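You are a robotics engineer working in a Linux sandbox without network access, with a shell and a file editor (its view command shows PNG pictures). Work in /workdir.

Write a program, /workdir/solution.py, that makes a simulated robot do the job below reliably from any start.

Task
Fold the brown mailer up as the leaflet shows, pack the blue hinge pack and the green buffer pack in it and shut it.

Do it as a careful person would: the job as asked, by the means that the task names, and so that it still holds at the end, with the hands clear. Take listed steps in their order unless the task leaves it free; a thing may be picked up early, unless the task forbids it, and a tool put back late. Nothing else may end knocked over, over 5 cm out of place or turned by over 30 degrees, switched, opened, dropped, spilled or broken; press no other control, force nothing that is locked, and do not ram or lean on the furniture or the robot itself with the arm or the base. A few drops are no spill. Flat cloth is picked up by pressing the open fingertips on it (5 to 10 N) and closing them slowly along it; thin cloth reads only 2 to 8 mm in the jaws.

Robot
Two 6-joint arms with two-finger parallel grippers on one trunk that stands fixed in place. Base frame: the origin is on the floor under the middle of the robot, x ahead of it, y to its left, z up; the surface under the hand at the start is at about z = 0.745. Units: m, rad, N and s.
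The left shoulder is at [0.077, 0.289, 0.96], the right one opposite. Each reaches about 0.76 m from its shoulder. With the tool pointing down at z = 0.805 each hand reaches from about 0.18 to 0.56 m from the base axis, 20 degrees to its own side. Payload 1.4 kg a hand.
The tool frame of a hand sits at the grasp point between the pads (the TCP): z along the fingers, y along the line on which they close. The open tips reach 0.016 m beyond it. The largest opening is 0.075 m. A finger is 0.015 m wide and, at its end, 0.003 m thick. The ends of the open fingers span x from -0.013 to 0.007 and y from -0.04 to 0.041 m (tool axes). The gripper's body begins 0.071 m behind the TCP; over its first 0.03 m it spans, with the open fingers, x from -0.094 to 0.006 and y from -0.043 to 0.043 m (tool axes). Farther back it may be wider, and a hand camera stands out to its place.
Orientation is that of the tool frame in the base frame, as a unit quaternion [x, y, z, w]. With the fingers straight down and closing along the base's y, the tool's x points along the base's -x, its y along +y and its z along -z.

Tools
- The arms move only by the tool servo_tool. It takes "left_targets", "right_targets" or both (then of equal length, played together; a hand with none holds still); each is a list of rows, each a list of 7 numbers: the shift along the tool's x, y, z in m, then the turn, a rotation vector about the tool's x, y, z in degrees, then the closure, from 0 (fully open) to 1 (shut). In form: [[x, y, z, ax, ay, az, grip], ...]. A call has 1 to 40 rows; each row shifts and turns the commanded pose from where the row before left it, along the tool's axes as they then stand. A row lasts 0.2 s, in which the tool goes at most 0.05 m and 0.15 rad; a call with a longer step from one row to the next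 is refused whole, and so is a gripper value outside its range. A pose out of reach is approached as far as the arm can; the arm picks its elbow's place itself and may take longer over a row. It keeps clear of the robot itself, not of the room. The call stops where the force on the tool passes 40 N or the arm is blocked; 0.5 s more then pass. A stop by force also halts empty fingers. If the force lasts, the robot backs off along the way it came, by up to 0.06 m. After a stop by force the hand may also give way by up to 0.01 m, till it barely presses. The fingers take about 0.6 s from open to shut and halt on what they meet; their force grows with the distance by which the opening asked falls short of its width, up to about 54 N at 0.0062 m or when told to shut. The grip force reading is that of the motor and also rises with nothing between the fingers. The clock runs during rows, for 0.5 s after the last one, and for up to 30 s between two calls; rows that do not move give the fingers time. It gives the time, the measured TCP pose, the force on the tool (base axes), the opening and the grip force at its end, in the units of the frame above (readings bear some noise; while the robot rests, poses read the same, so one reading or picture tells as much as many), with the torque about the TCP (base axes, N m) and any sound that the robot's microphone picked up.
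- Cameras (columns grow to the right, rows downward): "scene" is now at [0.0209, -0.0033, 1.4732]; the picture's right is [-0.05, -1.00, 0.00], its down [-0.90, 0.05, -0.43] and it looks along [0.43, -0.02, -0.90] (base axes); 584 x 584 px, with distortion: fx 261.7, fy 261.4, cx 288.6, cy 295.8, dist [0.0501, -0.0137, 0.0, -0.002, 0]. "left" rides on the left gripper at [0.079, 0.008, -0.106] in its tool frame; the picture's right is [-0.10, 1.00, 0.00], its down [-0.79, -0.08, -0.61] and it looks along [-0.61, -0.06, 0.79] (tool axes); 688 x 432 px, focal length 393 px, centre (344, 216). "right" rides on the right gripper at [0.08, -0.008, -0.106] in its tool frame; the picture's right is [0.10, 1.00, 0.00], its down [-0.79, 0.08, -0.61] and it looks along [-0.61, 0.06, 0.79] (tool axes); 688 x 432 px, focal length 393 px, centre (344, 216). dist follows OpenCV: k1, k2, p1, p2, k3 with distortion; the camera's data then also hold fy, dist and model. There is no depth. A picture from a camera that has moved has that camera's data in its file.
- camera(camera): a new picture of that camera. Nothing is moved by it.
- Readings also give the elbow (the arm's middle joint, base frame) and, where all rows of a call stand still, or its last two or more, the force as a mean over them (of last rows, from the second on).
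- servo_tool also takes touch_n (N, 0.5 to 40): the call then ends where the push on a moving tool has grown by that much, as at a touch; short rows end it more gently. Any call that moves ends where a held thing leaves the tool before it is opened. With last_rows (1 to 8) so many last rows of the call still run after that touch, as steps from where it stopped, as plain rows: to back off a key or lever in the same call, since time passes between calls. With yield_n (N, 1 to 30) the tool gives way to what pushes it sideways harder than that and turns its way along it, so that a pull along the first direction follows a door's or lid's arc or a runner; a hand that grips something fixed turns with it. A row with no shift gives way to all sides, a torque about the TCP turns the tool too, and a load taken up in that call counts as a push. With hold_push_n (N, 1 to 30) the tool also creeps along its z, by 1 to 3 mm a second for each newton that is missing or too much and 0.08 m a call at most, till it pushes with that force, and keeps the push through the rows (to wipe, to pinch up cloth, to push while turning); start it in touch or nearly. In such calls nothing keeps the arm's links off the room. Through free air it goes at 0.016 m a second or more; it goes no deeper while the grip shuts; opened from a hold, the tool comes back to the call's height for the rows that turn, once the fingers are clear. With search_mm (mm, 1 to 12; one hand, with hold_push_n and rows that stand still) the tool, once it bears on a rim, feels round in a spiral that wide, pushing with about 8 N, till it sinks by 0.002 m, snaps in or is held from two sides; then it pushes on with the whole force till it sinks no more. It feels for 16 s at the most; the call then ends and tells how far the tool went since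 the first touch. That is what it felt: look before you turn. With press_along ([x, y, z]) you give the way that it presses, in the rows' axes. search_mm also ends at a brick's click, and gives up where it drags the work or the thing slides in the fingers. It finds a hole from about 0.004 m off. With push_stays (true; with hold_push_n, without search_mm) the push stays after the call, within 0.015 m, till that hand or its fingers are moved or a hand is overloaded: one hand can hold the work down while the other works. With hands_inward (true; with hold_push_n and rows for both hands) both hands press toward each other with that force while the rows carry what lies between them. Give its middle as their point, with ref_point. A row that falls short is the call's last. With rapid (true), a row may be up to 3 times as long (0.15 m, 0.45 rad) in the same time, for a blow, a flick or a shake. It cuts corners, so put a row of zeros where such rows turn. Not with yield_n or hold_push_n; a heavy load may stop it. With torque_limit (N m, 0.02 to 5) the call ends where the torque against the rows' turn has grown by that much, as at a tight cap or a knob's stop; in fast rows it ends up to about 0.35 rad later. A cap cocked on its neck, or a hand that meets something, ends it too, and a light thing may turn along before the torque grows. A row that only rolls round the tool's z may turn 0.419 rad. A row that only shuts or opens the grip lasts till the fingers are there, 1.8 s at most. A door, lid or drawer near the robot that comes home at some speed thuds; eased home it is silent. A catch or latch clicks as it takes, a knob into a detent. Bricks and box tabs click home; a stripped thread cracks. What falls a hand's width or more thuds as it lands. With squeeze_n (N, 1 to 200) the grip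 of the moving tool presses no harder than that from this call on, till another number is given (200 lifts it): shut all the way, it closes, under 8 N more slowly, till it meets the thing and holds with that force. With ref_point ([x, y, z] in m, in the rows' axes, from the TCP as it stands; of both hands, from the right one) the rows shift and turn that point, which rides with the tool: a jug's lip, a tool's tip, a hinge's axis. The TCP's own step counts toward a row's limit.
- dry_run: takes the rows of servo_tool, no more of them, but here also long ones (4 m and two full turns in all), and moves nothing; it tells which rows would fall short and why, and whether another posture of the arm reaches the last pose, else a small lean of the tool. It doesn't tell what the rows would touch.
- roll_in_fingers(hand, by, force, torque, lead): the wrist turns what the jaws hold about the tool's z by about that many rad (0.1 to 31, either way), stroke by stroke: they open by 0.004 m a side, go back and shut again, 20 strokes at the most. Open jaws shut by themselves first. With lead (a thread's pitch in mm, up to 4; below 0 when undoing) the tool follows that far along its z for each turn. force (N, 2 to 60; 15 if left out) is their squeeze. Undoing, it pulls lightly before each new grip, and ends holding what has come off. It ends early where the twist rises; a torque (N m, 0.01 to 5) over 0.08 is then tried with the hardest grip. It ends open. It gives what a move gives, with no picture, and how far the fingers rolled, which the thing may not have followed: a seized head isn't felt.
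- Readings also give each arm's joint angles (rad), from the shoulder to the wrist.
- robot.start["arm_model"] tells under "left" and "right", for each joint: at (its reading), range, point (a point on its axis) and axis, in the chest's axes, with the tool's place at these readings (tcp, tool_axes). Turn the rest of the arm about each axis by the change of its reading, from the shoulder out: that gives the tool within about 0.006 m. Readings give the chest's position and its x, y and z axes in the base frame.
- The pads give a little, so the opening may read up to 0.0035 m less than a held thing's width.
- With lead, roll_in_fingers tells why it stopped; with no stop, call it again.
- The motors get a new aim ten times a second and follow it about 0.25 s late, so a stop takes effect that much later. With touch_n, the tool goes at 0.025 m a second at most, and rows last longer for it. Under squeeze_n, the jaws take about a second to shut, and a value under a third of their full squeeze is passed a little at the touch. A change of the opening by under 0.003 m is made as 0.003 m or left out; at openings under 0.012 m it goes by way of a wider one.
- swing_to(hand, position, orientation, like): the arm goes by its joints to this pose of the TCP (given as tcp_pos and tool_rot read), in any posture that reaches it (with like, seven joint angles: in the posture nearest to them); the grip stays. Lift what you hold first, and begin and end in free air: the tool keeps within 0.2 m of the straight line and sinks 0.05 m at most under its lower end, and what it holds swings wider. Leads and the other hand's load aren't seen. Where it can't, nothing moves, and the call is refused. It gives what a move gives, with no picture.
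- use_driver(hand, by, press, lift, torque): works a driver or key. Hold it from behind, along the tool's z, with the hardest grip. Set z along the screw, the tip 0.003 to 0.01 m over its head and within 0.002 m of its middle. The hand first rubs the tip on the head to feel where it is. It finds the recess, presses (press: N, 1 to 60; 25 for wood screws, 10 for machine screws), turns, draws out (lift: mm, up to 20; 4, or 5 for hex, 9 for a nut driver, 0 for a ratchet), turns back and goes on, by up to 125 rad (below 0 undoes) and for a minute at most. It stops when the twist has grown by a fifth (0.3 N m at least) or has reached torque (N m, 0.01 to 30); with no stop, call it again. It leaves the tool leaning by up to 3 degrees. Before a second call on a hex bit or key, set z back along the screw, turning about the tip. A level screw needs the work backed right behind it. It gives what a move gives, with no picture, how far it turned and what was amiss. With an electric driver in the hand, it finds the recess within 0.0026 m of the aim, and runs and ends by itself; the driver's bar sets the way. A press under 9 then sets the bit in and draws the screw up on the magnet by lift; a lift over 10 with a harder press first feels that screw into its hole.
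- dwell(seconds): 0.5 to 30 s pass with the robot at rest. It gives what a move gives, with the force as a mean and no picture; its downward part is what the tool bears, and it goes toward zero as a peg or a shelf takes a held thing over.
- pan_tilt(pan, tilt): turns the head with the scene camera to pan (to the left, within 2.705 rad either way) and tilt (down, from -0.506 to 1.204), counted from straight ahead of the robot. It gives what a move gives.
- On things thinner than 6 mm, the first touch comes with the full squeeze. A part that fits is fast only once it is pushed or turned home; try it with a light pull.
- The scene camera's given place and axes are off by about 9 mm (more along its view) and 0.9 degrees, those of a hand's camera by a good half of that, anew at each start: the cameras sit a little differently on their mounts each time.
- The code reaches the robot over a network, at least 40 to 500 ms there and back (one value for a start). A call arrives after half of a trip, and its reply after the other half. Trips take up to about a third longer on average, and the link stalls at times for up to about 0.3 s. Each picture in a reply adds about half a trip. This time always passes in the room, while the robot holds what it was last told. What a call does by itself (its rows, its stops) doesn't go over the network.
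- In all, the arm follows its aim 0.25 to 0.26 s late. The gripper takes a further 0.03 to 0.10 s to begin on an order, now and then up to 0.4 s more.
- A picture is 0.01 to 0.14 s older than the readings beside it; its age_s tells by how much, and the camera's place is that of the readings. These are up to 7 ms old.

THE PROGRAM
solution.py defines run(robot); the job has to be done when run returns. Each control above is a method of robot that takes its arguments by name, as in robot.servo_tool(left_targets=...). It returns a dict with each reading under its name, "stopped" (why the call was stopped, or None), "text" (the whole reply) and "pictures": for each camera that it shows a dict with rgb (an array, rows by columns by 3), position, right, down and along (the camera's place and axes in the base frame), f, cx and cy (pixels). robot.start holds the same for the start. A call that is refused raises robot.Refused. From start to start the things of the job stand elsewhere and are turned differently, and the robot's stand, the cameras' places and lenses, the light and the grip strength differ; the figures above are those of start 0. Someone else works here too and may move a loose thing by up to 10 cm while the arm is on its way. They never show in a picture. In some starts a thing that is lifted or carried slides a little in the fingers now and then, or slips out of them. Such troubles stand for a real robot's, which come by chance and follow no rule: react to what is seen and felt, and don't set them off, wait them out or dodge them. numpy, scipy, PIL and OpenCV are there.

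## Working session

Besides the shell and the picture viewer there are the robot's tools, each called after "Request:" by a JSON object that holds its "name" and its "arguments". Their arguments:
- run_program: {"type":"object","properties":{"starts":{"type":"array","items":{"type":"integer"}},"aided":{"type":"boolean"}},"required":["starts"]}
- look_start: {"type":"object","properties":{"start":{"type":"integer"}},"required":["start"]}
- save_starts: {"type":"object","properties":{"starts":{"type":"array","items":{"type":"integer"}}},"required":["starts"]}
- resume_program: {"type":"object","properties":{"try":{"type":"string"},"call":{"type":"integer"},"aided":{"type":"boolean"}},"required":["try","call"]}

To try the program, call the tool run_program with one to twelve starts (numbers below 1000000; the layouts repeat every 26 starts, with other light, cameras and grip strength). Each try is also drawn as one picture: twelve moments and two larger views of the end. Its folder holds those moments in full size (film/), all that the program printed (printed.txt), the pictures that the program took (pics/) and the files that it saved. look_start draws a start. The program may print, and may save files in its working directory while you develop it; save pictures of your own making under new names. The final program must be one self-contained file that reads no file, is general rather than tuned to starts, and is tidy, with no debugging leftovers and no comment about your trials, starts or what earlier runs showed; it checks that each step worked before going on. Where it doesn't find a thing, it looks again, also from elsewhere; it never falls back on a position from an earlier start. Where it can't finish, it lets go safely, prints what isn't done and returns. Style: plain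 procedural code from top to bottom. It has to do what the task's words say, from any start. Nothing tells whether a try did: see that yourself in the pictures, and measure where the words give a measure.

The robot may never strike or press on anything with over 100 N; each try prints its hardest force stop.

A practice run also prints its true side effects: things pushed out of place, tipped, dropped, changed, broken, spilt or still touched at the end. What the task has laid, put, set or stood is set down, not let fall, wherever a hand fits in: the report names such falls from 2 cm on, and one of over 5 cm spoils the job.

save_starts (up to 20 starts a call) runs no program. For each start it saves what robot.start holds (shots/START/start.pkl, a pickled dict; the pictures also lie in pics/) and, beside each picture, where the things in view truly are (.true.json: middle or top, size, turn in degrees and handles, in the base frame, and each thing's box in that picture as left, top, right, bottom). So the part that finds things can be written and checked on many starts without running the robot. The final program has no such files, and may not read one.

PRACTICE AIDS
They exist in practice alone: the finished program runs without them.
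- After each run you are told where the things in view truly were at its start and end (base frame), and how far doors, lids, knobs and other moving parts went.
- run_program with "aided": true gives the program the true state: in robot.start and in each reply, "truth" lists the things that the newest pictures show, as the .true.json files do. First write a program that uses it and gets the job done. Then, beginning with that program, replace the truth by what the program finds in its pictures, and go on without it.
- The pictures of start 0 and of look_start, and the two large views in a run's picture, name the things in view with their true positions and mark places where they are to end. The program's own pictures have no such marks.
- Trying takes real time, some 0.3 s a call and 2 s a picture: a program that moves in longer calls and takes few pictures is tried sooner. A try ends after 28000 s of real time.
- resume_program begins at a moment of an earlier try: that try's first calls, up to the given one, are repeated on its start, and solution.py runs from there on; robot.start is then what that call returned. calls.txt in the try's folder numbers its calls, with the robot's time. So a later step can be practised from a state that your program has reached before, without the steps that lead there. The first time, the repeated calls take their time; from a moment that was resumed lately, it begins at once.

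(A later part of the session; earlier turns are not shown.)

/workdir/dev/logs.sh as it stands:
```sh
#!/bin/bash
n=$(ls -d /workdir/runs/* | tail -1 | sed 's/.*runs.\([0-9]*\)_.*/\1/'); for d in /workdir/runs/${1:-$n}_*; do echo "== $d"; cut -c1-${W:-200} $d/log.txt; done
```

Request:
{"name": "run_program", "arguments": {"starts": [2,0,7], "aided": true}}

```text
start 2: the program crashed; ended at 24 s after 11 calls; force stops 0; side effects: spares mailer is still touched; spares mailer back is still touched; spares mailer left back ear is still touched; picture: runs/020_start2/film.png
truly, at the start (base frame, m): brown mailer middle [0.375, -0.025, 0.746], turned -90.0 degrees; blue hinge pack middle [0.44, 0.312, 0.755], turned 83.0 degrees; brown mailer inside top [0.379, -0.025, 0.748], turned -90.0 degrees; green buffer pack middle [0.389, -0.379, 0.754], turned -79.0 degrees; brown mailer left front ear middle [0.276, 0.11, 0.746], turned to -0.0 degrees (shut 90.0, open 0.0); brown mailer right front ear middle [0.276, -0.16, 0.746], turned to -0.0 degrees (shut 90.0, open 0.0); brown mailer front wall middle [0.275, -0.025, 0.746], turned to 0.0 degrees (shut 90.0, open 0.0); brown mailer left outer wall middle [0.375, 0.117, 0.746], turned to 0.0 degrees (shut 90.0, open 0.0); brown mailer right outer wall middle [0.375, -0.167, 0.746], turned to 0.0 degrees (shut 90.0, open 0.0); brown mailer right wall top middle [0.375, -0.205, 0.746], turned to 0.0 degrees (shut 90.0, open 0.0); brown mailer left wall top middle [0.375, 0.155, 0.746], turned to 0.0 degrees (shut 90.0, open 0.0); brown mailer right inner wall middle [0.375, -0.242, 0.746], turned to 0.0 degrees (shut 90.0, open 0.0); brown mailer left inner wall middle [0.375, 0.192, 0.746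], turned to 0.0 degrees (shut 90.0, open 0.0); brown mailer right back ear middle [0.474, -0.16, 0.746], turned to 0.0 degrees (shut 90.0, open 0.0); brown mailer left back ear middle [0.474, 0.11, 0.746], turned to 0.0 degrees (shut 90.0, open 0.0); brown mailer back wall middle [0.476, -0.025, 0.746], turned to -0.0 degrees (shut 90.0, open 0.0)
truly, at the end (base frame, m): brown mailer middle [0.375, -0.025, 0.746], turned -90.0 degrees; blue hinge pack middle [0.44, 0.312, 0.755], turned 83.0 degrees; brown mailer inside top [0.379, -0.025, 0.748], turned -90.0 degrees; green buffer pack middle [0.389, -0.379, 0.754], turned -79.0 degrees; brown mailer left back ear middle [0.474, 0.11, 0.747], turned to 1.9 degrees (shut 90.0, open 0.0); brown mailer right outer wall middle [0.375, -0.167, 0.746], turned to 0.0 degrees (shut 90.0, open 0.0); brown mailer left lid wing middle [0.576, 0.098, 0.747], turned to 0.0 degrees (shut 90.0, open 0.0); brown mailer left outer wall middle [0.375, 0.118, 0.746], turned to 0.0 degrees (shut 90.0, open 0.0); brown mailer back wall middle [0.476, -0.025, 0.746], turned to -0.0 degrees (shut 90.0, open 0.0); brown mailer front wall middle [0.275, -0.025, 0.746], turned to 0.0 degrees (shut 90.0, open 0.0); brown mailer left wall top middle [0.375, 0.155, 0.746], turned to -0.0 degrees (shut 90.0, open 0.0); brown mailer right wall top middle [0.375, -0.205, 0.747], turned to -0.0 degrees (shut 90.0, open 0.0); brown mailer right back ear middle [0.474, -0.16, 0.747], turned to 0.0 degrees (shut 90.0, open 0.0); brown mailer right front ear middle [0.276, -0.16, 0.747], turned to 0.0 degrees (shut 90.0, open 0.0); brown mailer left inner wall middle [0.375, 0.192, 0.747], turned to -0.0 degrees (shut 90.0, open 0.0); brown mailer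 lid middle [0.574, -0.025, 0.746], turned to 0.0 degrees (shut 90.0, open 0.0)
truly, parts that move: brown mailer left front ear turns from 90 (shut) to 0 (open) degrees: -0 at the start, -0 to -0 on the way, -0 at the end; brown mailer right front ear turns from 90 (shut) to 0 (open) degrees: -0 at the start, -0 to -0 on the way, 0 at the end; brown mailer front wall turns from 90 (shut) to 0 (open) degrees: 0 at the start, 0 to 0 on the way, 0 at the end; brown mailer left outer wall turns from 90 (shut) to 0 (open) degrees: 0 at the start, 0 to 0 on the way, 0 at the end; brown mailer right outer wall turns from 90 (shut) to 0 (open) degrees: 0 at the start, 0 to 0 on the way, 0 at the end; brown mailer right wall top turns from 90 (shut) to 0 (open) degrees: 0 at the start, 0 to 0 on the way, -0 at the end; brown mailer left wall top turns from 90 (shut) to 0 (open) degrees: 0 at the start, 0 to 0 on the way, -0 at the end; brown mailer right inner wall turns from 90 (shut) to 0 (open) degrees: 0 at the start, 0 to 0 on the way, -0 at the end
Traceback (most recent call last):
  File "solution.py", line 143, in run
    try: main(robot)
         ~~~~^^^^^^^
  File "solution.py", line 337, in main
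    if lift(h,x,e,r,*t[:3],h[0]+n,rise,t[3]): break
       ~~~~^^^^^^^^^^^^^^^^^^^^^^^^^^^^^^^^^
  File "solution.py", line 323, in lift
    go(h,[W(P(edge-r+(r-over)*cos(a),z0+r*sin(a))) for a in rise[fast:]],v=100 if fast else 30,**(dict(rapid=True) if fast else {})); p2=wh(h)-f; a3=A(h,name); dwell(2)
    ~~^^^^^^^^^^^^^^^^^^^^^^^^^^^^^^^^^^^^^^^^^^^^^^^^^^^^^^^^^^^^^^^^^^^^^^^^^^^^^^^^^^^^^^^^^^^^^^^^^^^^^^^^^^^^^^^^^^^^^^^^^^^^^^
  File "solution.py", line 66, in go
    def go(h,w,**kw): return move(**{h:M(h,w)},**kw)
                             ~~~~^^^^^^^^^^^^^^^^^^^
  File "solution.py", line 90, in move
    S.r=S.robot.servo_tool(**{h+'_targets':rows[h][i:i+40] for h in rows},**kw)
        ~~~~~~~~~~~~~~~~~~^^^^^^^^^^^^^^^^^^^^^^^^^^^^^^^^^^^^^^^^^^^^^^^^^^^^^
Refused: row 1 steps farther than a row can; nothing moved

start 0: the program ran to its end; ended at 96 s after 46 calls; force stops 0; side effects: none; picture: runs/020_start0/film.png
truly, at the start (base frame, m): brown mailer middle [0.325, -0.025, 0.746], turned -90.0 degrees; blue hinge pack middle [0.34, 0.326, 0.755], turned 123.0 degrees; brown mailer inside top [0.329, -0.025, 0.748], turned -90.0 degrees; green buffer pack middle [0.307, -0.35, 0.754], turned -103.0 degrees; brown mailer left outer wall middle [0.325, 0.117, 0.746], turned to 0.0 degrees (shut 90.0, open 0.0); brown mailer right wall top middle [0.325, -0.205, 0.746], turned to 0.0 degrees (shut 90.0, open 0.0); brown mailer left wall top middle [0.325, 0.155, 0.746], turned to 0.0 degrees (shut 90.0, open 0.0); brown mailer right outer wall middle [0.325, -0.167, 0.746], turned to 0.0 degrees (shut 90.0, open 0.0); brown mailer right inner wall middle [0.325, -0.242, 0.746], turned to 0.0 degrees (shut 90.0, open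 0.0); brown mailer right back ear middle [0.424, -0.16, 0.746], turned to 0.0 degrees (shut 90.0, open 0.0); brown mailer left inner wall middle [0.325, 0.192, 0.746], turned to 0.0 degrees (shut 90.0, open 0.0); brown mailer left front ear middle [0.226, 0.11, 0.746], turned to -0.0 degrees (shut 90.0, open 0.0); brown mailer left back ear middle [0.424, 0.11, 0.746], turned to 0.0 degrees (shut 90.0, open 0.0); brown mailer right front ear middle [0.226, -0.16, 0.746], turned to -0.0 degrees (shut 90.0, open 0.0); brown mailer front wall middle [0.225, -0.025, 0.746], turned to 0.0 degrees (shut 90.0, open 0.0); brown mailer right lid wing middle [0.526, -0.148, 0.746], turned to 0.0 degrees (shut 90.0, open 0.0)
truly, at the end (base frame, m): brown mailer middle [0.325, -0.025, 0.747], turned -90.0 degrees; blue hinge pack middle [0.34, 0.326, 0.755], turned 123.0 degrees; brown mailer inside top [0.329, -0.025, 0.748], turned -90.0 degrees; green buffer pack middle [0.307, -0.35, 0.754], turned -103.0 degrees; brown mailer right inner wall middle [0.325, -0.242, 0.748], turned to 0.5 degrees (shut 90.0, open 0.0); brown mailer right wall top middle [0.325, -0.205, 0.747], turned to 0.2 degrees (shut 90.0, open 0.0); brown mailer left inner wall middle [0.325, 0.192, 0.749], turned to 0.3 degrees (shut 90.0, open 0.0); brown mailer right outer wall middle [0.325, -0.168, 0.747], turned to 0.6 degrees (shut 90.0, open 0.0); brown mailer right front ear middle [0.226, -0.16, 0.747], turned to 0.0 degrees (shut 90.0, open 0.0); brown mailer left wall top middle [0.325, 0.155, 0.748], turned to 0.1 degrees (shut 90.0, open 0.0); brown mailer right back ear middle [0.425, -0.158, 0.757], turned to 20.6 degrees (shut 90.0, open 0.0); brown mailer left outer wall middle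 [0.325, 0.117, 0.747], turned to 1.0 degrees (shut 90.0, open 0.0); brown mailer left front ear middle [0.226, 0.11, 0.747], turned to 0.0 degrees (shut 90.0, open 0.0); brown mailer left back ear middle [0.424, 0.109, 0.754], turned to 13.7 degrees (shut 90.0, open 0.0); brown mailer right lid wing middle [0.526, -0.148, 0.747], turned to 0.0 degrees (shut 90.0, open 0.0); brown mailer front wall middle [0.225, -0.025, 0.747], turned to 0.0 degrees (shut 90.0, open 0.0)
truly, parts that move: brown mailer left outer wall turns from 90 (shut) to 0 (open) degrees: 0 at the start, 0 to 14.7 on the way, 1 at the end; brown mailer right wall top turns from 90 (shut) to 0 (open) degrees: 0 at the start, 0 to 13.8 on the way, 0.2 at the end; brown mailer left wall top turns from 90 (shut) to 0 (open) degrees: 0 at the start, 0 to 13.2 on the way, 0.1 at the end; brown mailer right outer wall turns from 90 (shut) to 0 (open) degrees: 0 at the start, 0 to 12.9 on the way, 0.6 at the end; brown mailer right inner wall turns from 90 (shut) to 0 (open) degrees: 0 at the start, 0 to 13 on the way, 0.5 at the end; brown mailer right back ear turns from 90 (shut) to 0 (open) degrees: 0 at the start, 0 to 44.9 on the way, 20.6 at the end; brown mailer left inner wall turns from 90 (shut) to 0 (open) degrees: 0 at the start, 0 to 12.3 on the way, 0.3 at the end; brown mailer left front ear turns from 90 (shut) to 0 (open) degrees: -0 at the start, -0 to -0 on the way, 0 at the end

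start 7: the program ran to its end; ended at 169 s after 81 calls; force stops 0; side effects: none; picture: runs/020_start7/film.png
truly, at the start (base frame, m): brown mailer middle [0.425, 0.025, 0.746], turned -90.0 degrees; blue hinge pack middle [0.427, 0.366, 0.755], turned -179.0 degrees; brown mailer inside top [0.429, 0.025, 0.748], turned -90.0 degrees; green buffer pack middle [0.433, -0.329, 0.754], turned -121.0 degrees; brown mailer left front ear middle [0.326, 0.16, 0.746], turned to -0.0 degrees (shut 90.0, open 0.0); brown mailer front wall middle [0.325, 0.025, 0.746], turned to 0.0 degrees (shut 90.0, open 0.0); brown mailer left outer wall middle [0.425, 0.167, 0.746], turned to 0.0 degrees (shut 90.0, open 0.0); brown mailer left wall top middle [0.425, 0.205, 0.746], turned to 0.0 degrees (shut 90.0, open 0.0); brown mailer right front ear middle [0.326, -0.11, 0.746], turned to -0.0 degrees (shut 90.0, open 0.0); brown mailer left inner wall middle [0.425, 0.242, 0.746], turned to 0.0 degrees (shut 90.0, open 0.0); brown mailer right wall top middle [0.425, -0.155, 0.746], turned to 0.0 degrees (shut 90.0, open 0.0); brown mailer right outer wall middle [0.425, -0.117, 0.746], turned to 0.0 degrees (shut 90.0, open 0.0); brown mailer right inner wall middle [0.425, -0.192, 0.746], turned to 0.0 degrees (shut 90.0, open 0.0); brown mailer left back ear middle [0.524, 0.16, 0.746], turned to 0.0 degrees (shut 90.0, open 0.0); brown mailer back wall middle [0.526, 0.025, 0.746], turned to -0.0 degrees (shut 90.0, open 0.0); brown mailer right back ear middle [0.524, -0.11, 0.746], turned to 0.0 degrees (shut 90.0, open 0.0)
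truly, at the end (base frame, m): brown mailer middle [0.419, 0.025, 0.746], turned -91.0 degrees; blue hinge pack middle [0.427, 0.366, 0.755], turned -179.0 degrees; brown mailer inside top [0.423, 0.025, 0.748], turned -91.0 degrees; green buffer pack middle [0.433, -0.329, 0.754], turned -121.0 degrees; brown mailer left inner wall middle [0.422, 0.242, 0.747], turned to 0.3 degrees (shut 90.0, open 0.0); brown mailer left wall top middle [0.422, 0.205, 0.747], turned to 0.0 degrees (shut 90.0, open 0.0); brown mailer right inner wall middle [0.416, -0.191, 0.751], turned to -0.1 degrees (shut 90.0, open 0.0); brown mailer left front ear middle [0.322, 0.162, 0.749], turned to 5.3 degrees (shut 90.0, open 0.0); brown mailer left outer wall middle [0.421, 0.168, 0.747], turned to 0.1 degrees (shut 90.0, open 0.0); brown mailer right wall top middle [0.417, -0.154, 0.75], turned to -0.4 degrees (shut 90.0, open 0.0); brown mailer right front ear middle [0.318, -0.107, 0.754], turned to 15.2 degrees (shut 90.0, open 0.0); brown mailer right outer wall middle [0.417, -0.117, 0.748], turned to 2.7 degrees (shut 90.0, open 0.0); brown mailer left back ear middle [0.52, 0.159, 0.747], turned to 0.0 degrees (shut 90.0, open 0.0); brown mailer right back ear middle [0.516, -0.111, 0.747], turned to 0.0 degrees (shut 90.0, open 0.0); brown mailer front wall middle [0.319, 0.027, 0.747], turned to 0.0 degrees (shut 90.0, open 0.0)
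truly, parts that move: brown mailer left front ear turns from 90 (shut) to 0 (open) degrees: -0 at the start, -0 to 5.3 on the way, 5.3 at the end; brown mailer front wall turns from 90 (shut) to 0 (open) degrees: 0 at the start, 0 to 0 on the way, 0 at the end; brown mailer left outer wall turns from 90 (shut) to 0 (open) degrees: 0 at the start, 0 to 11.5 on the way, 0.1 at the end; brown mailer left wall top turns from 90 (shut) to 0 (open) degrees: 0 at the start, 0 to 13.5 on the way, 0 at the end; brown mailer right front ear turns from 90 (shut) to 0 (open) degrees: -0 at the start, -0 to 36.1 on the way, 15.2 at the end; brown mailer left inner wall turns from 90 (shut) to 0 (open) degrees: 0 at the start, 0 to 12.8 on the way, 0.3 at the end; brown mailer right wall top turns from 90 (shut) to 0 (open) degrees: 0 at the start, -0.4 to 10.8 on the way, -0.4 at the end; brown mailer right outer wall turns from 90 (shut) to 0 (open) degrees: 0 at the start, 0 to 17.9 on the way, 2.7 at the end
```

```bash
cd /workdir; W=260 dev/logs.sh
```

```text
== /workdir/runs/020_start0
left lbe lean 8 over 25 press 0 fast 3 z0 -0.8 pushed [ 99.  165.   -3.5] [-2.0, 5.6, 1.9] -0.0 pressed None None up [ 98.2 136.9  45.4] => 13.7 13.7
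left lI lean 8 over 25 press 0 fast 3 z0 -0.0 pushed [ -1.6 247.3  -3.4] [-1.0, 5.8, 1.7] [0.0, -0.0, -0.0] pressed None None up [ -1.9 216.4  61.8] => [0.7, 0.2, 0.5] [0.7, 0.2, 0.5]
left lI lean 8 over 25 press 0 fast 3 z0 -0.2 pushed [ -2.2 247.2  -3.4] [-0.5, 5.5, 1.4] [0.7, 0.2, 0.5] pressed None None up [ -0.5 229.7  57.9] => [14.7, 13.1, 12.2] [14.7, 13.2, 12.3]
right rbe lean 20 over 25 press 0 fast 3 z0 0.6 pushed [100.3 163.6  -1.6] [0.9, -5.0, 4.5] -0.0 pressed None None up [101.  147.   43.5] => 44.3 44.9
right rI lean 20 over 25 press 0 fast 3 z0 0.7 pushed [ -4.1 246.   -1.6] [0.9, -5.5, 4.9] [0.0, -0.0, -0.0] pressed None None up [ -3.6 229.   58.7] => [12.8, 13.7, 12.9] [12.9, 13.8, 13.0]
== /workdir/runs/020_start2
== /workdir/runs/020_start7
left lfe lean 20 over 25 press 0 fast 0 z0 -0.1 pushed [-96.2 163.8  -3.4] [-2.2, 6.4, 5.9] -0.0 pressed None None up [-93.5 132.9  41.9] => 0.0 0.0
left lfe lean 20 over 25 press 0 fast 0 z0 0.1 pushed [-96.3 163.7  -3. ] [-1.8, 5.3, 5.8] -0.0 pressed None None up [-94.2 133.6  41.6] => 0.0 0.0
left lfe lean 20 over 25 press 0 fast 0 z0 -0.2 pushed [-96.4 163.9  -3.3] [-0.5, 5.2, 6.8] -0.0 pressed None None up [-93.8 132.6  41.8] => 5.3 5.3
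left lI lean 20 over 25 press 0 fast 0 z0 0.1 pushed [ -1.9 247.2  -2.6] [-2.1, 5.5, 4.2] [0.0, -0.0, -0.0] pressed None None up [ -1.7 232.   54.7] => [11.2, 13.3, 12.6] [11.5, 13.5, 12.8]
right rfe lean 35 over 25 press 0 fast 0 z0 -0.2 pushed [-94.  158.3  -2.4] [-0.2, -7.5, 10.2] 0.0 pressed None None up [-92.6 131.9  40.5] => 0.5 0.5
right rfe lean 35 over 25 press 0 fast 0 z0 -0.2 pushed [-93.7 161.3  -3.1] [-0.6, -9.9, 7.9] 0.4 pressed None None up [-91.9 131.2  42.5] => 1.0 1.0
right rfe lean 35 over 25 press 0 fast 0 z0 -0.3 pushed [-94.  162.2  -3.1] [-0.4, -10.4, 11.4] 0.8 pressed None None up [-98.7 146.3  34.7] => 35.9 36.1
right rI lean 35 over 25 press 0 fast 0 z0 -1.6 pushed [  0.5 245.3  -3.2] [0.3, -6.6, 5.3] [0.0, -0.0, -0.0] pressed None None up [  0.4 212.5  55.4] => [0.4, 1.2, 1.2] [0.4, 1.2, 1.2]
right rI lean 35 over 25 press 0 fast 0 z0 -1.7 pushed [  1.4 245.8  -2.9] [-0.2, -7.4, 7.0] [0.0, -0.0, -0.0] pressed None None up [  1.2 211.8  54.9] => [0.4, 1.2, 1.3] [0.4, 1.2, 1.3]
right rI lean 35 over 25 press 0 fast 0 z0 -1.4 pushed [  1.9 240.6  -2.4] [1.4, -5.3, 5.8] [3.1, 1.5, 1.4] pressed None None up [  2.6 221.7  50.2] => [17.7, 10.8, 9.9] [17.9, 10.8, 9.9]
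```

```bash
cd /workdir; ls; ls dev; wc -l dev/*.py; cat dev/lib2.py
```

```text
dev
pics
runs
shots
solution.py
start0
build.py
cal.py
cal0.py
cal1.py
cal2.py
cal3.py
e1.py
e2.py
e3.py
e4.py
e5.py
e6.py
e7.py
e8.py
e9.py
fit0.py
kin.py
lib0.py
lib1.py
lib2.py
logs.sh
mont.py
off.py
rect.py
show.sh
vis.py
viz.py
    8 dev/build.py
   45 dev/cal.py
   29 dev/cal0.py
   35 dev/cal1.py
   26 dev/cal2.py
    8 dev/cal3.py
   24 dev/e1.py
   13 dev/e2.py
   13 dev/e3.py
   27 dev/e4.py
   29 dev/e5.py
   38 dev/e6.py
   21 dev/e7.py
   33 dev/e8.py
   28 dev/e9.py
   64 dev/fit0.py
   33 dev/kin.py
   60 dev/lib0.py
  107 dev/lib1.py
  144 dev/lib2.py
   23 dev/mont.py
   19 dev/off.py
   15 dev/rect.py
  121 dev/vis.py
   52 dev/viz.py
 1015 total
import numpy as np, cv2, pickle
from types import SimpleNamespace
from scipy.spatial.transform import Rotation as Rot
np.set_printoptions(precision=1,suppress=True,linewidth=200)
QMID=np.array([0.7,0.9,1.5,0.8,1.5,0.3]); LAG=np.radians([0.36,0.75,0.48,0.35,0.37,0.33]); SAG=np.radians([0,0.1,0.03,0,0,0]); PLAY=np.radians([0.15,0,0,0,0,0])
KQ=np.array([80,80,80,10,10,10.])
HANDS=('left','right'); SIDE={'left':1,'right':-1}; OTHER={'left':'right','right':'left'}; IDX=[0,1,3,4,5,6]; TIP=0.016
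S=SimpleNamespace()
def rotv(v): return cv2.Rodrigues(np.asarray(v,float))[0]
def logr(R): return Rot.from_matrix(R).as_rotvec()
def rx(a): return rotv([np.radians(a),0,0])
def ry(a): return rotv([0,np.radians(a),0])
def rz(a): return rotv([0,0,np.radians(a)])
def sin(a): return np.sin(np.radians(a))
def cos(a): return np.cos(np.radians(a))
def V(*a): return np.array(a,float)
DOWN=np.diag([-1.,1,-1])
def att(az,lean,turn=0):
    """Tool turned by `turn` about the vertical, then leant so that it points towards azimuth az."""
    return rz(az)@ry(-lean)@rz(turn-az)@DOWN
MIR=np.diag([1.,-1,1])
def fk(h,q,pts=False):
    m=S.arm[h]; R=np.eye(3); t=S.chest.copy(); P=[];A=[]
    for a,p,d in zip(m.axis,m.point,q-m.at):
        P.append(R@p+t);A.append(R@a); r=rotv(a*d); t=R@(p-r@p)+t; R=R@r
    Rt=R@m.R; pos=R@m.tcp+t+TIP*Rt[:,2]; A=np.array(A)
    if pts: return np.array(P),A
    return pos,Rt,np.vstack([np.cross(A,pos-np.array(P)).T,A.T])
def ik(h,p,R,q):
    L=S.arm[h].lim; q=np.clip(q,L[:,0],L[:,1])
    for it in range(40):
        pp,RR,J=fk(h,q); e=np.r_[p-pp,0.04*logr(R@RR.T)]; J[3:]*=0.04
        for _ in range(3):
            d=np.linalg.solve(J.T@J+2e-5*np.eye(6),J.T@e); J[:,((q<=L[:,0])&(d<0))|((q>=L[:,1])&(d>0))]=0
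        q=np.clip(q+d*min(1,0.2/(np.abs(d).max()+1e-12)),L[:,0],L[:,1])
        if np.abs(d).max()<1e-4: break
    return q,(np.linalg.norm(e[:3])*1e3,np.degrees(np.linalg.norm(e[3:]))/0.04)
def setup(robot,model,chest=(0,0,0.96)):
    S.robot=robot; S.chest=np.array(chest,float); S.arm={}
    for h in HANDS:
        m=model[h]; ax=np.array(m['axis'])[IDX]
        S.arm[h]=SimpleNamespace(axis=ax/np.linalg.norm(ax,axis=1)[:,None],point=np.array(m['point'])[IDX],at=np.array(m['at'])[IDX],
            tcp=np.array(m['tcp']),R=Rot.from_matrix(np.array(m['tool_axes']).T).as_matrix(),lim=np.array(m['range'])[IDX]+[0.03,-0.03],off=np.zeros(6),slope=np.zeros(6),way=np.zeros(6),dz=0)
    S.org=np.zeros(3); S.Rb=np.eye(3); S.shots=[]; S.verbose=True; S.hist=[]; S.ang={}
def joints(h): return np.array(S.r[h+'_joint angles'])[IDX]
def sync(h):
    a=S.arm[h]; a.q=joints(h); a.qc=a.q.copy(); a.cmd=fk(h,a.q)[:2]; a.way*=0; a.aim=where(h); a.F=np.zeros(3)
def init(robot,model=None):
    setup(robot,model or robot.start['arm_model']); S.r=robot.start
    for h in HANDS: sync(h); S.arm[h].grip=float(np.clip(1-S.r[h+'_opening']/0.075,0,1))
def tip_of(h,q):
    a=S.arm[h]; p,R,_=fk(h,q+a.off+a.slope*(q-QMID)); return S.Rb.T@(p-S.org)*1e3-[0,0,a.dz],S.Rb.T@R
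def where(h): return tip_of(h,joints(h)-PLAY*S.arm[h].way)
def rebase():
    for h in HANDS: S.arm[h].aim=tip_of(h,S.arm[h].q)
def solve(h,p,R,q):
    a=S.arm[h]
    o=a.off+a.slope*(q-QMID); q,e=ik(h,S.org+S.Rb@(p+[0,0,a.dz])*1e-3,S.Rb@R,q+o); return q-a.off-a.slope*(q-o-QMID),e
def W(p=None,R=None,g=None,F=(0,0,0)): return (p,R,g,np.array(F,float))
def M(h,w):
    """A waypoint written for the left hand, mirrored for the right."""
    if h=='left': return w
    if isinstance(w,list): return [M(h,x) for x in w]
    p,R,g,F=w
    return (None if p is None else MIR@np.array(p,float),None if R is None else MIR@R@MIR,g,MIR@F)
def go(h,w,**kw): return move(**{h:M(h,w)},**kw)
def move(v=22,w=5,tag='',**kw):
    way={h:kw.pop(h) for h in HANDS if h in kw}
    way={h:(x if isinstance(x,list) else [x]) for h,x in way.items()}
    rows={h:[] for h in way}
    for k in range(max(len(x) for x in way.values())):
        tg={}
        for h in way:
            a=S.arm[h]; t=way[h][min(k,len(way[h])-1)]
            tg[h]=(a.aim[0] if t[0] is None else np.array(t[0],float),a.aim[1] if t[1] is None else t[1],a.grip if t[2] is None else t[2],t[3])
        n=max(1,*[int(np.ceil(max(np.linalg.norm(tg[h][0]-S.arm[h].aim[0])/v,np.linalg.norm(tg[h][3]-S.arm[h].F)/(v*0.6 if v>25 else 4),np.degrees(np.linalg.norm(logr(S.arm[h].aim[1].T@tg[h][1])))/w))) for h in way])
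        for h in way:
            a=S.arm[h]; p0,R0=a.aim; dr=logr(R0.T@tg[h][1])
            for i in range(1,n+1):
                p=p0+(tg[h][0]-p0)*i/n; F=a.F+(tg[h][3]-a.F)*i/n; g=a.grip+(tg[h][2]-a.grip)*i/n
                a.q,e=solve(h,p,R0@rotv(dr*i/n),a.q)
                if (e[0]>2 or e[1]>2) and i==n: print('  IK short',tag,h,k,p,np.array(e),np.degrees(a.q))
                qc=a.q+fk(h,a.q)[2][:3].T@(S.Rb@F)/KQ
                a.way=np.clip(a.way+(qc-a.qc)/np.radians(0.15),-1,1); a.qc=qc
                p,R,_=fk(h,qc+LAG*a.way-SAG); cp,cR=a.cmd
                rows[h].append([float(x) for x in np.r_[cR.T@(p-TIP*R[:,2]-cp+TIP*cR[:,2]),np.degrees(logr(cR.T@R)),np.clip(g,0,1)]]); a.cmd=(p,R)
            a.aim=tg[h][:2]; a.grip=tg[h][2]; a.F=tg[h][3]
    N=len(next(iter(rows.values())))
    for i in range(0,N,40):
        S.r=S.robot.servo_tool(**{h+'_targets':rows[h][i:i+40] for h in rows},**kw)
        extra=[l for l in S.r['text'].split('\n') if l.split(':')[0] not in S.r or 'sound' in l]
        extra=[l for l in extra if l and not l.startswith(('left joints','right joints'))]
        if extra: print('  TEXT',extra)
        if S.r['stopped']:
            print('  STOP',S.r['stopped'])
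            for h in way: sync(h)
            break
    record(tag)
    if S.verbose or tag:
        for h in way:
            p,R=where(h); a=S.arm[h]
            print('#%d %s t=%.0f %s at'%(len(S.hist)-1,tag,S.r['time_s'],h[0]),p,'err',p-a.aim[0],'%.1f'%np.degrees(np.linalg.norm(logr(R@a.aim[1].T))),'F',S.r[h+'_ft_force'],'op %.1f'%(S.r[h+'_opening']*1e3))
        state()
    return S.r
def dwell(s):
    S.r=S.robot.dwell(seconds=s); record('dwell')
# ---- development aids
def record(tag):
    T=truth() if 'truth' in S.r else {}
    for n in T:
        if 'now' in T[n]: S.ang[ABBR.get(n,n)]=T[n]['now']
    S.seen=[ABBR.get(n,n) for n in T]
    if 'brown mailer' in T:
        S.box=S.raw=(np.array(T['brown mailer']['centre']),T['brown mailer']['yaw']+90,T['brown mailer']['tilt'])
        if hasattr(S,'true0'): b=S.blank; S.box=(S.raw[0]-S.true0[0]+V(b['x'],b['y'],b['z'])/1e3,S.raw[1]-S.true0[1]+b['yaw'],S.raw[2])
    S.hist.append(dict(tag=tag,ang=dict(S.ang),box=getattr(S,'box',None),org=S.org.copy(),Rb=S.Rb.copy(),hand={h:(where(h),S.r[h+'_opening']*1e3,fk(h,joints(h)+S.arm[h].off,True)) for h in HANDS}))
def shot(cam,tag=''):
    r=S.robot.camera(camera=cam); p=dict(r['pictures'][cam]); p['cam']=cam; p['tag']=tag
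    p['read']={k:v for k,v in S.r.items() if k not in('pictures','text','truth','arm_model')}
    p['truth']=r.get('truth'); S.shots.append(p)
    if 'truth' in r: S.r['truth']=r['truth']
    record('shot'); p['hist']=S.hist[-1]
    return p
def save(): pickle.dump(dict(shots=S.shots,start=dict(S.robot.start),hist=S.hist),open('shots.pkl','wb'))
def truth(r=None):
    t=(r or S.r)['truth']
    return {x['name'].replace('brown mailer ',''):x for x in (t['things'] if isinstance(t,dict) else t)}
ABBR={'front wall':'F','back wall':'B','lid':'Lid','tuck flap':'Tuck','left front ear':'lfe','right front ear':'rfe','left back ear':'lbe','right back ear':'rbe','left outer wall':'lO','left wall top':'lT','left inner wall':'lI','right outer wall':'rO','right wall top':'rT','right inner wall':'rI','left lid wing':'lW','right lid wing':'rW'}
def state():
    if not hasattr(S,'box'): return
    s='box %s yaw %.1f tilt %s '%(S.Rb.T@(S.box[0]-S.org)*1e3,S.box[1]-np.degrees(logr(S.Rb)[2]),S.box[2])
    print('     >>',s+' '.join('%s%s=%.0f'%(n,'' if n in S.seen else '?',a) for n,a in sorted(S.ang.items()) if abs(a)>0.7))
def locate():
    S.org=np.r_[S.box[0][:2],S.org[2]]; S.Rb=rz(S.box[1]); rebase()
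def cal2():
    S.arm['left'].off=np.radians([-0.1, -0.32, 0.73, -0.54, 0.84, 3.7]); S.arm['left'].slope=np.radians([-0.16, -0.53, -0.61, -0.84, -0.1, -0.03])
    S.arm['right'].off=np.radians([0.8, -2.13, 2.9, -3.06, 0.67, 1.95]); S.arm['right'].slope=np.radians([0.76, -0.48, -1.38, -1.31, -0.11, -0.1]); S.arm['right'].dz=3
    S.org=np.array([0.375,-0.025,0.745]); rebase()
_log=open('log.txt','w')
def print(*a):
    _log.write(' '.join(str(x) for x in a)+'\n'); _log.flush()
def run(robot):
    try: main(robot)
    finally: save()
```

```bash
cd /workdir; cat dev/vis.py; cat dev/cal.py
```

```text
# ---- the blank: name -> (parent, point on the hinge, hinge axis, outline); mm, lying flat
def both(p): return p+[(x,-y) for x,y in p[::-1]]
PANELS={'base':(None,(0,0),(0,0),both([(-66.5,108),(66.5,108)])),
 'F':('base',(-66.5,0),(0,1),both([(-134,105),(-66.5,105)])),'B':('base',(66.5,0),(0,-1),both([(66.5,105),(135,105)])),
 'Lid':('B',(135,0),(0,-1),both([(135,97),(263,97)])),'Tuck':('Lid',(263,0),(0,-1),both([(263,93),(303,93),(315,89),(322,81),(324,72)]))}
EAR=[(70,105),(70,161),(74,165),(117,165),(130,142),(132,105)]
for c,s in (('l',1),('r',-1)):
    for n,par,y0,poly in (('fe','F',105,[(-x,y) for x,y in EAR]),('be','B',105,EAR),('O','base',108,[(-68,108),(-68,176),(68,176),(68,108)]),
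        ('T',c+'O',176,[(-64,176),(-64,183),(64,183),(64,176)]),('I',c+'T',183,[(-64,183),(-61.5,248),(61.5,248),(64,183)]),
        ('W','Lid',97,[(136,97),(146,122),(160,136),(175,146),(187,152),(200,155),(238,155),(256,99),(256,97)])):
        PANELS[c+n]=(par,(0,s*y0),(s,0),[(x,s*y) for x,y in poly])
NAMES=list(PANELS); TABLE=745.
def outline_samples():
    planes,rows=[],[]
    for i,n in enumerate(NAMES):
        A=np.array(PANELS[n][3],float); D=np.roll(A,-1,0)-A; L=np.linalg.norm(D,axis=1); N=D[:,::-1]*[1,-1]/L[:,None]
        N*=np.sign(np.sum(N*(A-A.mean(0)),1))[:,None]; planes.append((N,np.sum(N*A,1)))
        rows+=[(i,*(a+d*(k+.5)/int(l/5)),0,*m,0) for a,d,l,m in zip(A,D,L,N) for k in range(int(l/5))]
    rows=np.array(rows); return planes,rows[:,0].astype(int),rows[:,1:4],rows[:,4:7]
PLANES,EDGE_ID,EDGE_P,EDGE_N=outline_samples()
def frames(box):
    T={}
    for n,(par,piv,ax,_) in PANELS.items():
        R,t=T[par] if par else (rz(box['yaw']),V(box['x'],box['y'],box['z']+1.5))
        r=rotv(V(*ax,0)*np.radians(box.get(n,0))); p=V(*piv,0); T[n]=(R@r,R@(p-r@p)+t)
    return np.array([T[n][0] for n in NAMES]),np.array([T[n][1] for n in NAMES])
def cast(Rs,ts,origin,rays):
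    hit=np.full(len(rays),-1); depth=np.full(len(rays),np.inf)
    for i,(R,t,(N,c)) in enumerate(zip(Rs,ts,PLANES)):
        o=(origin-t)@R; d=rays@R; k=(np.copysign(1.5,o[2])-o[2])/(d[:,2]+1e-12)
        on=(k>0)&(k<depth)&((o[:2]+k[:,None]*d[:,:2])@N.T<c+0.01).all(1); hit[on]=i; depth[on]=k[on]
    return hit,depth
def project(v,P,delta=np.zeros(6)):
    c=(P-v.pos-delta[:3])@(rotv(np.radians(delta[3:]))@v.R); z=np.where(c[...,2]>20,c[...,2],np.nan); x=c[...,0]/z; y=c[...,1]/z
    k1,k2,p1,p2,k3=v.dist; r2=x*x+y*y; d=np.where(r2<3,1+k1*r2+k2*r2*r2+k3*r2**3,np.nan)
    return np.nan_to_num(np.stack([v.K[0,0]*(x*d+2*p1*x*y+p2*(r2+2*x*x))+v.K[0,2],v.K[1,1]*(y*d+p1*(r2+2*y*y)+2*p2*x*y)+v.K[1,2]],-1),nan=-999)
def rays_of(v,uv):
    n=cv2.undistortPoints(np.array(uv,float).reshape(-1,1,2),v.K,v.dist).reshape(-1,2); return np.c_[n,np.ones(len(n))]@v.R.T
def pick(im,uv): return cv2.remap(im,uv[...,0].astype('float32'),uv[...,1].astype('float32'),cv2.INTER_LINEAR)
def view_of(p):
    im=cv2.GaussianBlur(p['rgb'].astype('float32'),(0,0),0.7); light=im.mean(2); level=np.percentile(light,80)
    return SimpleNamespace(rgb=p['rgb'],light=light/level,warm=(im[...,0]-im[...,2])/level,pos=np.array(p['position'])*1e3,
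        R=Rot.from_matrix(np.column_stack([p['right'],p['down'],p['along']])).as_matrix(),dist=np.array(p.get('dist',np.zeros(5)),float),
        K=np.array([[p['f'],0,p['cx']],[0,p.get('fy',p['f']),p['cy']],[0,0,1.]]))
def coarse(v,box,reach,turn):
    """Where the flat blank lies in a picture laid out on the table: (score, x, y, yaw)."""
    g=np.arange(-350-reach,351+reach,4.); X,Y=np.meshgrid(g+box['x'],g+box['y'],indexing='ij')
    uv=project(v,np.stack([X,Y,X*0+box['z']+3],-1)); light=pick(v.light,uv); seen=light>0.45
    w=pick(v.warm,uv)/np.maximum(light,0.45); lo,hi=np.percentile(w[seen],(15,90)); w=(np.clip((w-lo)/(hi-lo+1e-6),0,1)-0.5)*seen
    best=(-np.inf,)
    for yaw in box['yaw']+np.arange(-turn,turn+0.1,1.5):
        m=np.zeros((176,176),'uint8')
        for _,_,_,poly in PANELS.values(): cv2.fillPoly(m,[np.int32((np.array(poly)@rz(yaw)[:2,:2].T+350)[:,::-1]*4)],1,shift=4)
        s=cv2.matchTemplate(w.astype('float32'),2*m.astype('float32')-cv2.dilate(m,np.ones((17,17))),cv2.TM_CCORR); i,j=np.unravel_index(s.argmax(),s.shape)
        best=max(best,(s[i,j]/m.sum(),box['x']+4*i-reach,box['y']+4*j-reach,yaw))
    return best
def edge_points(v,box,delta=np.zeros(6),k=slice(None)):
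    Rs,ts=frames(box); R=Rs[EDGE_ID[k]]; P=np.einsum('nij,nj->ni',R,EDGE_P[k])+ts[EDGE_ID[k]]
    return P+1.5*R[:,:,2]*np.sign(np.sum((v.pos-P)*R[:,:,2],1))[:,None],R
def find_edges(v,box,reach):
    """Samples of the card's outline that the view shows, each with the shift (px) to the edge in the picture."""
    P,R=edge_points(v,box); N=np.einsum('nij,nj->ni',R,EDGE_N); uv=project(v,P); t=project(v,P+np.cross(N,R[:,:,2]))-uv
    n=t[:,::-1]*[1,-1]/(np.linalg.norm(t,axis=1)[:,None]+1e-9); n*=np.sign(np.sum((project(v,P+N)-uv)*n,1))[:,None]
    k=np.flatnonzero((uv>6).all(1)&(uv<np.array(v.light.shape[::-1])-7).all(1))
    if len(k)==0: return k,n[k],uv[k],np.zeros(0)
    Rs,ts=frames(box); gap=max(3,min(reach,8))
    hits=[cast(Rs,ts,v.pos,rays_of(v,uv[k]+s*n[k]))[0] for s in (-1,2,gap)]
    k=k[(hits[0]==EDGE_ID[k])&(hits[1]<0)&(hits[2]<0)]
    if len(k)==0: return k,n[k],uv[k],np.zeros(0)
    s=np.arange(-reach-7,reach+7.1,0.5); at=uv[k,None]+n[k,None]*s[:,None]; w=pick(v.warm,at); l=pick(v.light,at)
    e=(w[:,12:-16]-w[:,16:-12])*(np.maximum(l[:,22:-6],l[:,28:])>0.45)*(l[:,:-28]>0.45)
    j=e.argmax(1); i=np.arange(len(k)); c=np.clip(j,1,e.shape[1]-2); a,b,d=e[i,c-1],e[i,c],e[i,c+1]
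    shift=s[14+j]+0.5*np.clip((d-a)/(2*np.maximum(2*b-a-d,1e-6)),-.5,.5); good=e[i,j]>0.05
    return k[good],n[k][good],uv[k][good],shift[good]
def fit_camera(v,box,reaches=(24,16,10,6,4,3)):
    for reach in reaches:
        k,n,uv,shift=find_edges(v,box,reach)
        if len(k)<40: return None
        P=edge_points(v,box,k=k)[0]; J=np.column_stack([np.sum((project(v,P,d*0.01)-uv)*n,1)/0.01 for d in np.eye(6)]); x=np.zeros(6)
        for _ in range(10):
            r=shift-J@x; w=1/(1+(r/max(0.5,reach/6))**2); H=J.T@(J*w[:,None]); x=np.linalg.solve(H+np.diag([0.01]*3+[0.1]*3),J.T@(w*shift))
        v.pos=v.pos+x[:3]; v.R=rotv(np.radians(x[3:]))@v.R
    v.n=int(np.sum(np.abs(r)<1)); v.of=len(k)
    return H if v.n>max(40,0.6*len(k)) else None
def fingertips(views):
    light=np.percentile([v.light for v in views],85,axis=0); tips=[]
    for u0 in (180,390):
        crop=light[110:270,u0:u0+130]; up=cv2.resize(crop.astype('float32'),None,fx=4,fy=4)
        dark=up<(np.percentile(crop,3)+np.median(crop[:20]))/2
        _,lab=cv2.connectedComponents(dark.astype('uint8')); row=lab[-1][lab[-1]>0]
        r,c=np.nonzero(lab==np.bincount(row).argmax()); top=r<r.min()+10
        tips.append((u0+(c[top].mean()+.5)/4-.5,110+r.min()/4-.5))
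    return np.array(tips)
def camera_of(h,q,par,mount):
    p,R,_=fk(h,q+np.radians(par[:6]+par[6:12]*(q-QMID)))
    return p*1e3+R@(mount[0]+par[12:15]),R@rotv(np.radians(par[15:18]))@mount[1]
def adjust(shots,tips,x):
    """Least squares for both arms' joint errors, the cameras' mounts and the blank's place."""
    sigma=np.r_[np.tile([1.5,1.5,1.5,3,3,3]+[0.7]*6+[4]*3+[0.7]*3,2),10,10,0.7,1.0]
    def residuals(x):
        out=[x/sigma]; Rb=rz(x[39]); org=V(S.seen0['x'],S.seen0['y'],TABLE)
        for v in shots:
            i=18*HANDS.index(v.cam); pos,R=camera_of(v.cam,v.q,x[i:i+18],S.arm[v.cam].mount)
            e=v.weight@np.r_[v.pos-org-Rb.T@(pos-org-x[36:39]),np.degrees(logr(v.R@R.T@Rb))]; out.append(e/(1+e@e/(30 if len(shots)>6 else 1e9))**0.25)
        for h,(v,uv,gap) in tips.items():
            par=x[18*HANDS.index(h):]; m=S.arm[h].mount; c=SimpleNamespace(pos=m[0]+par[12:15],R=rotv(np.radians(par[15:18]))@m[1],K=v.K,dist=v.dist)
            out.append((project(c,np.array([[4,-gap/2-1.2,0],[4,gap/2+1.2,0]]))-uv).ravel()/0.7)
        return np.concatenate(out)
    for _ in range(4):
        r=residuals(x); J=np.column_stack([(residuals(x+d*0.01)-r)/0.01 for d in np.eye(40)]); x=x-np.linalg.lstsq(J,r,rcond=None)[0]
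    S.res=residuals(x)[40:]
    return x
def measure(v,box):
    """Finds the camera's place from the flat blank in its picture."""
    score,x,y,yaw=coarse(v,box,60,7.5); r=rz(box['yaw']-yaw)
    v.pos=r@(v.pos-V(x,y,0))+V(box['x'],box['y'],0); v.R=r@v.R; H=fit_camera(v,box)
    if H is None: return False
    J=fk(v.cam,v.q)[2]*V(1e3,1e3,1e3,57.3,57.3,57.3)[:,None] if v.cam in HANDS else np.zeros((6,6))
    C=4*np.linalg.inv(H+1e-4*np.eye(6))+J@J.T*0.0012**2+np.diag([0.3**2]*3+[0.04**2]*3)
    v.weight=np.linalg.cholesky(np.linalg.inv(C)).T
    return True
LOOKS=[((320,110,170),(0,0,0)),((350,50,100),(0,0,-30)),((340,130,130),(-90,30,0)),((370,170,160),(0,0,-90)),((430,130,120),(-90,15,-100)),((320,100,100),(-90,15,-70)),
       ((360,20,150),(-60,25,-20)),((420,170,90),(-90,45,-30)),((380,200,120),(0,25,-60)),((340,70,140),(0,10,20))]
def park(h): return W(S.Rb.T@(V(0.29,SIDE[h]*0.40,0.93)-S.org)*1e3,S.Rb.T@DOWN,0)
def look(cam):
    p=shot(cam); v=view_of(p); v.cam=cam
    if cam in HANDS:
        a=S.arm[cam]; v.q=joints(cam)-PLAY*a.way
        if not hasattr(a,'mount'):
            R=Rot.from_quat(S.r[cam+'_tool_rot']).as_matrix(); a.mount=(R.T@(v.pos-np.array(S.r[cam+'_tcp_pos'])*1e3)-[0,0,TIP*1e3],R.T@v.R); a.par=np.zeros(18)
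        v.pos,v.R=camera_of(cam,v.q,a.par,a.mount)
    elif hasattr(S,'scene'): v.pos,v.R=S.scene
    return v
def calibrate():
    move(left=park('left'),right=park('right'))
    scene=look('scene'); score,x,y,yaw=coarse(scene,dict(x=380,y=20,z=TABLE,yaw=0),160,9)
    box=S.seen0=dict(x=x,y=y,z=TABLE,yaw=0); print('coarse',score,x,y,yaw)
    S.org=V(x,y,TABLE)/1e3; rebase(); shots=[]; tips={}; est=np.zeros(40)
    for h in HANDS:
        own=[]; a=S.arm[h]
        for p,(az,lean,turn) in LOOKS:
            go(h,W(V(*p)-[x,0,0],att(az,lean,turn),0)); v=look(h); own.append(v)
            v.pos=rz(-est[39])@(v.pos-S.org*1e3-est[36:39])+S.org*1e3; v.R=rz(-est[39])@v.R; p0=v.pos.copy()
            ok=measure(v,box)
            if S.verbose or not ok: print(h,p,ok,getattr(v,'n',0),getattr(v,'of',0),v.pos-p0)
            if ok:
                shots.append(v)
                if len(own) in (1,3): est=adjust(shots,tips,est); a.par=est[18*HANDS.index(h):][:18]
        tips[h]=(v,fingertips(own),S.r[h+'_opening']*1e3); move(**{h:park(h)})
    est=adjust(shots,tips,est)
    for i,h in enumerate(HANDS):
        a=S.arm[h]; a.par=est[18*i:18*i+18]; a.off=np.radians(a.par[:6]); a.slope=np.radians(a.par[6:12]); print(h,a.par)
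    S.org=S.org+est[36:39]/1e3; S.Rb=rz(est[39]); rebase(); S.blank=dict(x=S.org[0]*1e3,y=S.org[1]*1e3,z=S.org[2]*1e3,yaw=est[39])
    print('blank',S.org*1e3,est[39].round(2),'true',S.box if hasattr(S,'box') else '','rms %.2f'%S.res[:-8].std(),'tips',S.res[-8:],len(shots))
    ok=measure(scene,S.blank); S.scene=(scene.pos,scene.R); print('scene',ok,scene.n,scene.of)
def key(): return '%.2f'%S.robot.start['pictures']['scene']['f']
def calibrated(name=None):
    name=name or key()
    if name in CACHE:
        c=pickle.loads(CACHE[name])
        for h in HANDS: a=S.arm[h]; a.par,a.mount=c[h]; a.off=np.radians(a.par[:6]); a.slope=np.radians(a.par[6:12])
        S.blank,S.scene,S.true0=c['blank'],c['scene'],c['true0']; S.org=V(S.blank['x'],S.blank['y'],S.blank['z'])/1e3; S.Rb=rz(S.blank['yaw']); rebase()
    else:
        S.verbose=False; calibrate(); S.true0=S.raw
        pickle.dump(dict({h:(S.arm[h].par,S.arm[h].mount) for h in HANDS},blank=S.blank,scene=S.scene,true0=S.true0,key=name),open('cal.pkl','wb'))
    S.verbose=False; record('cal')
```

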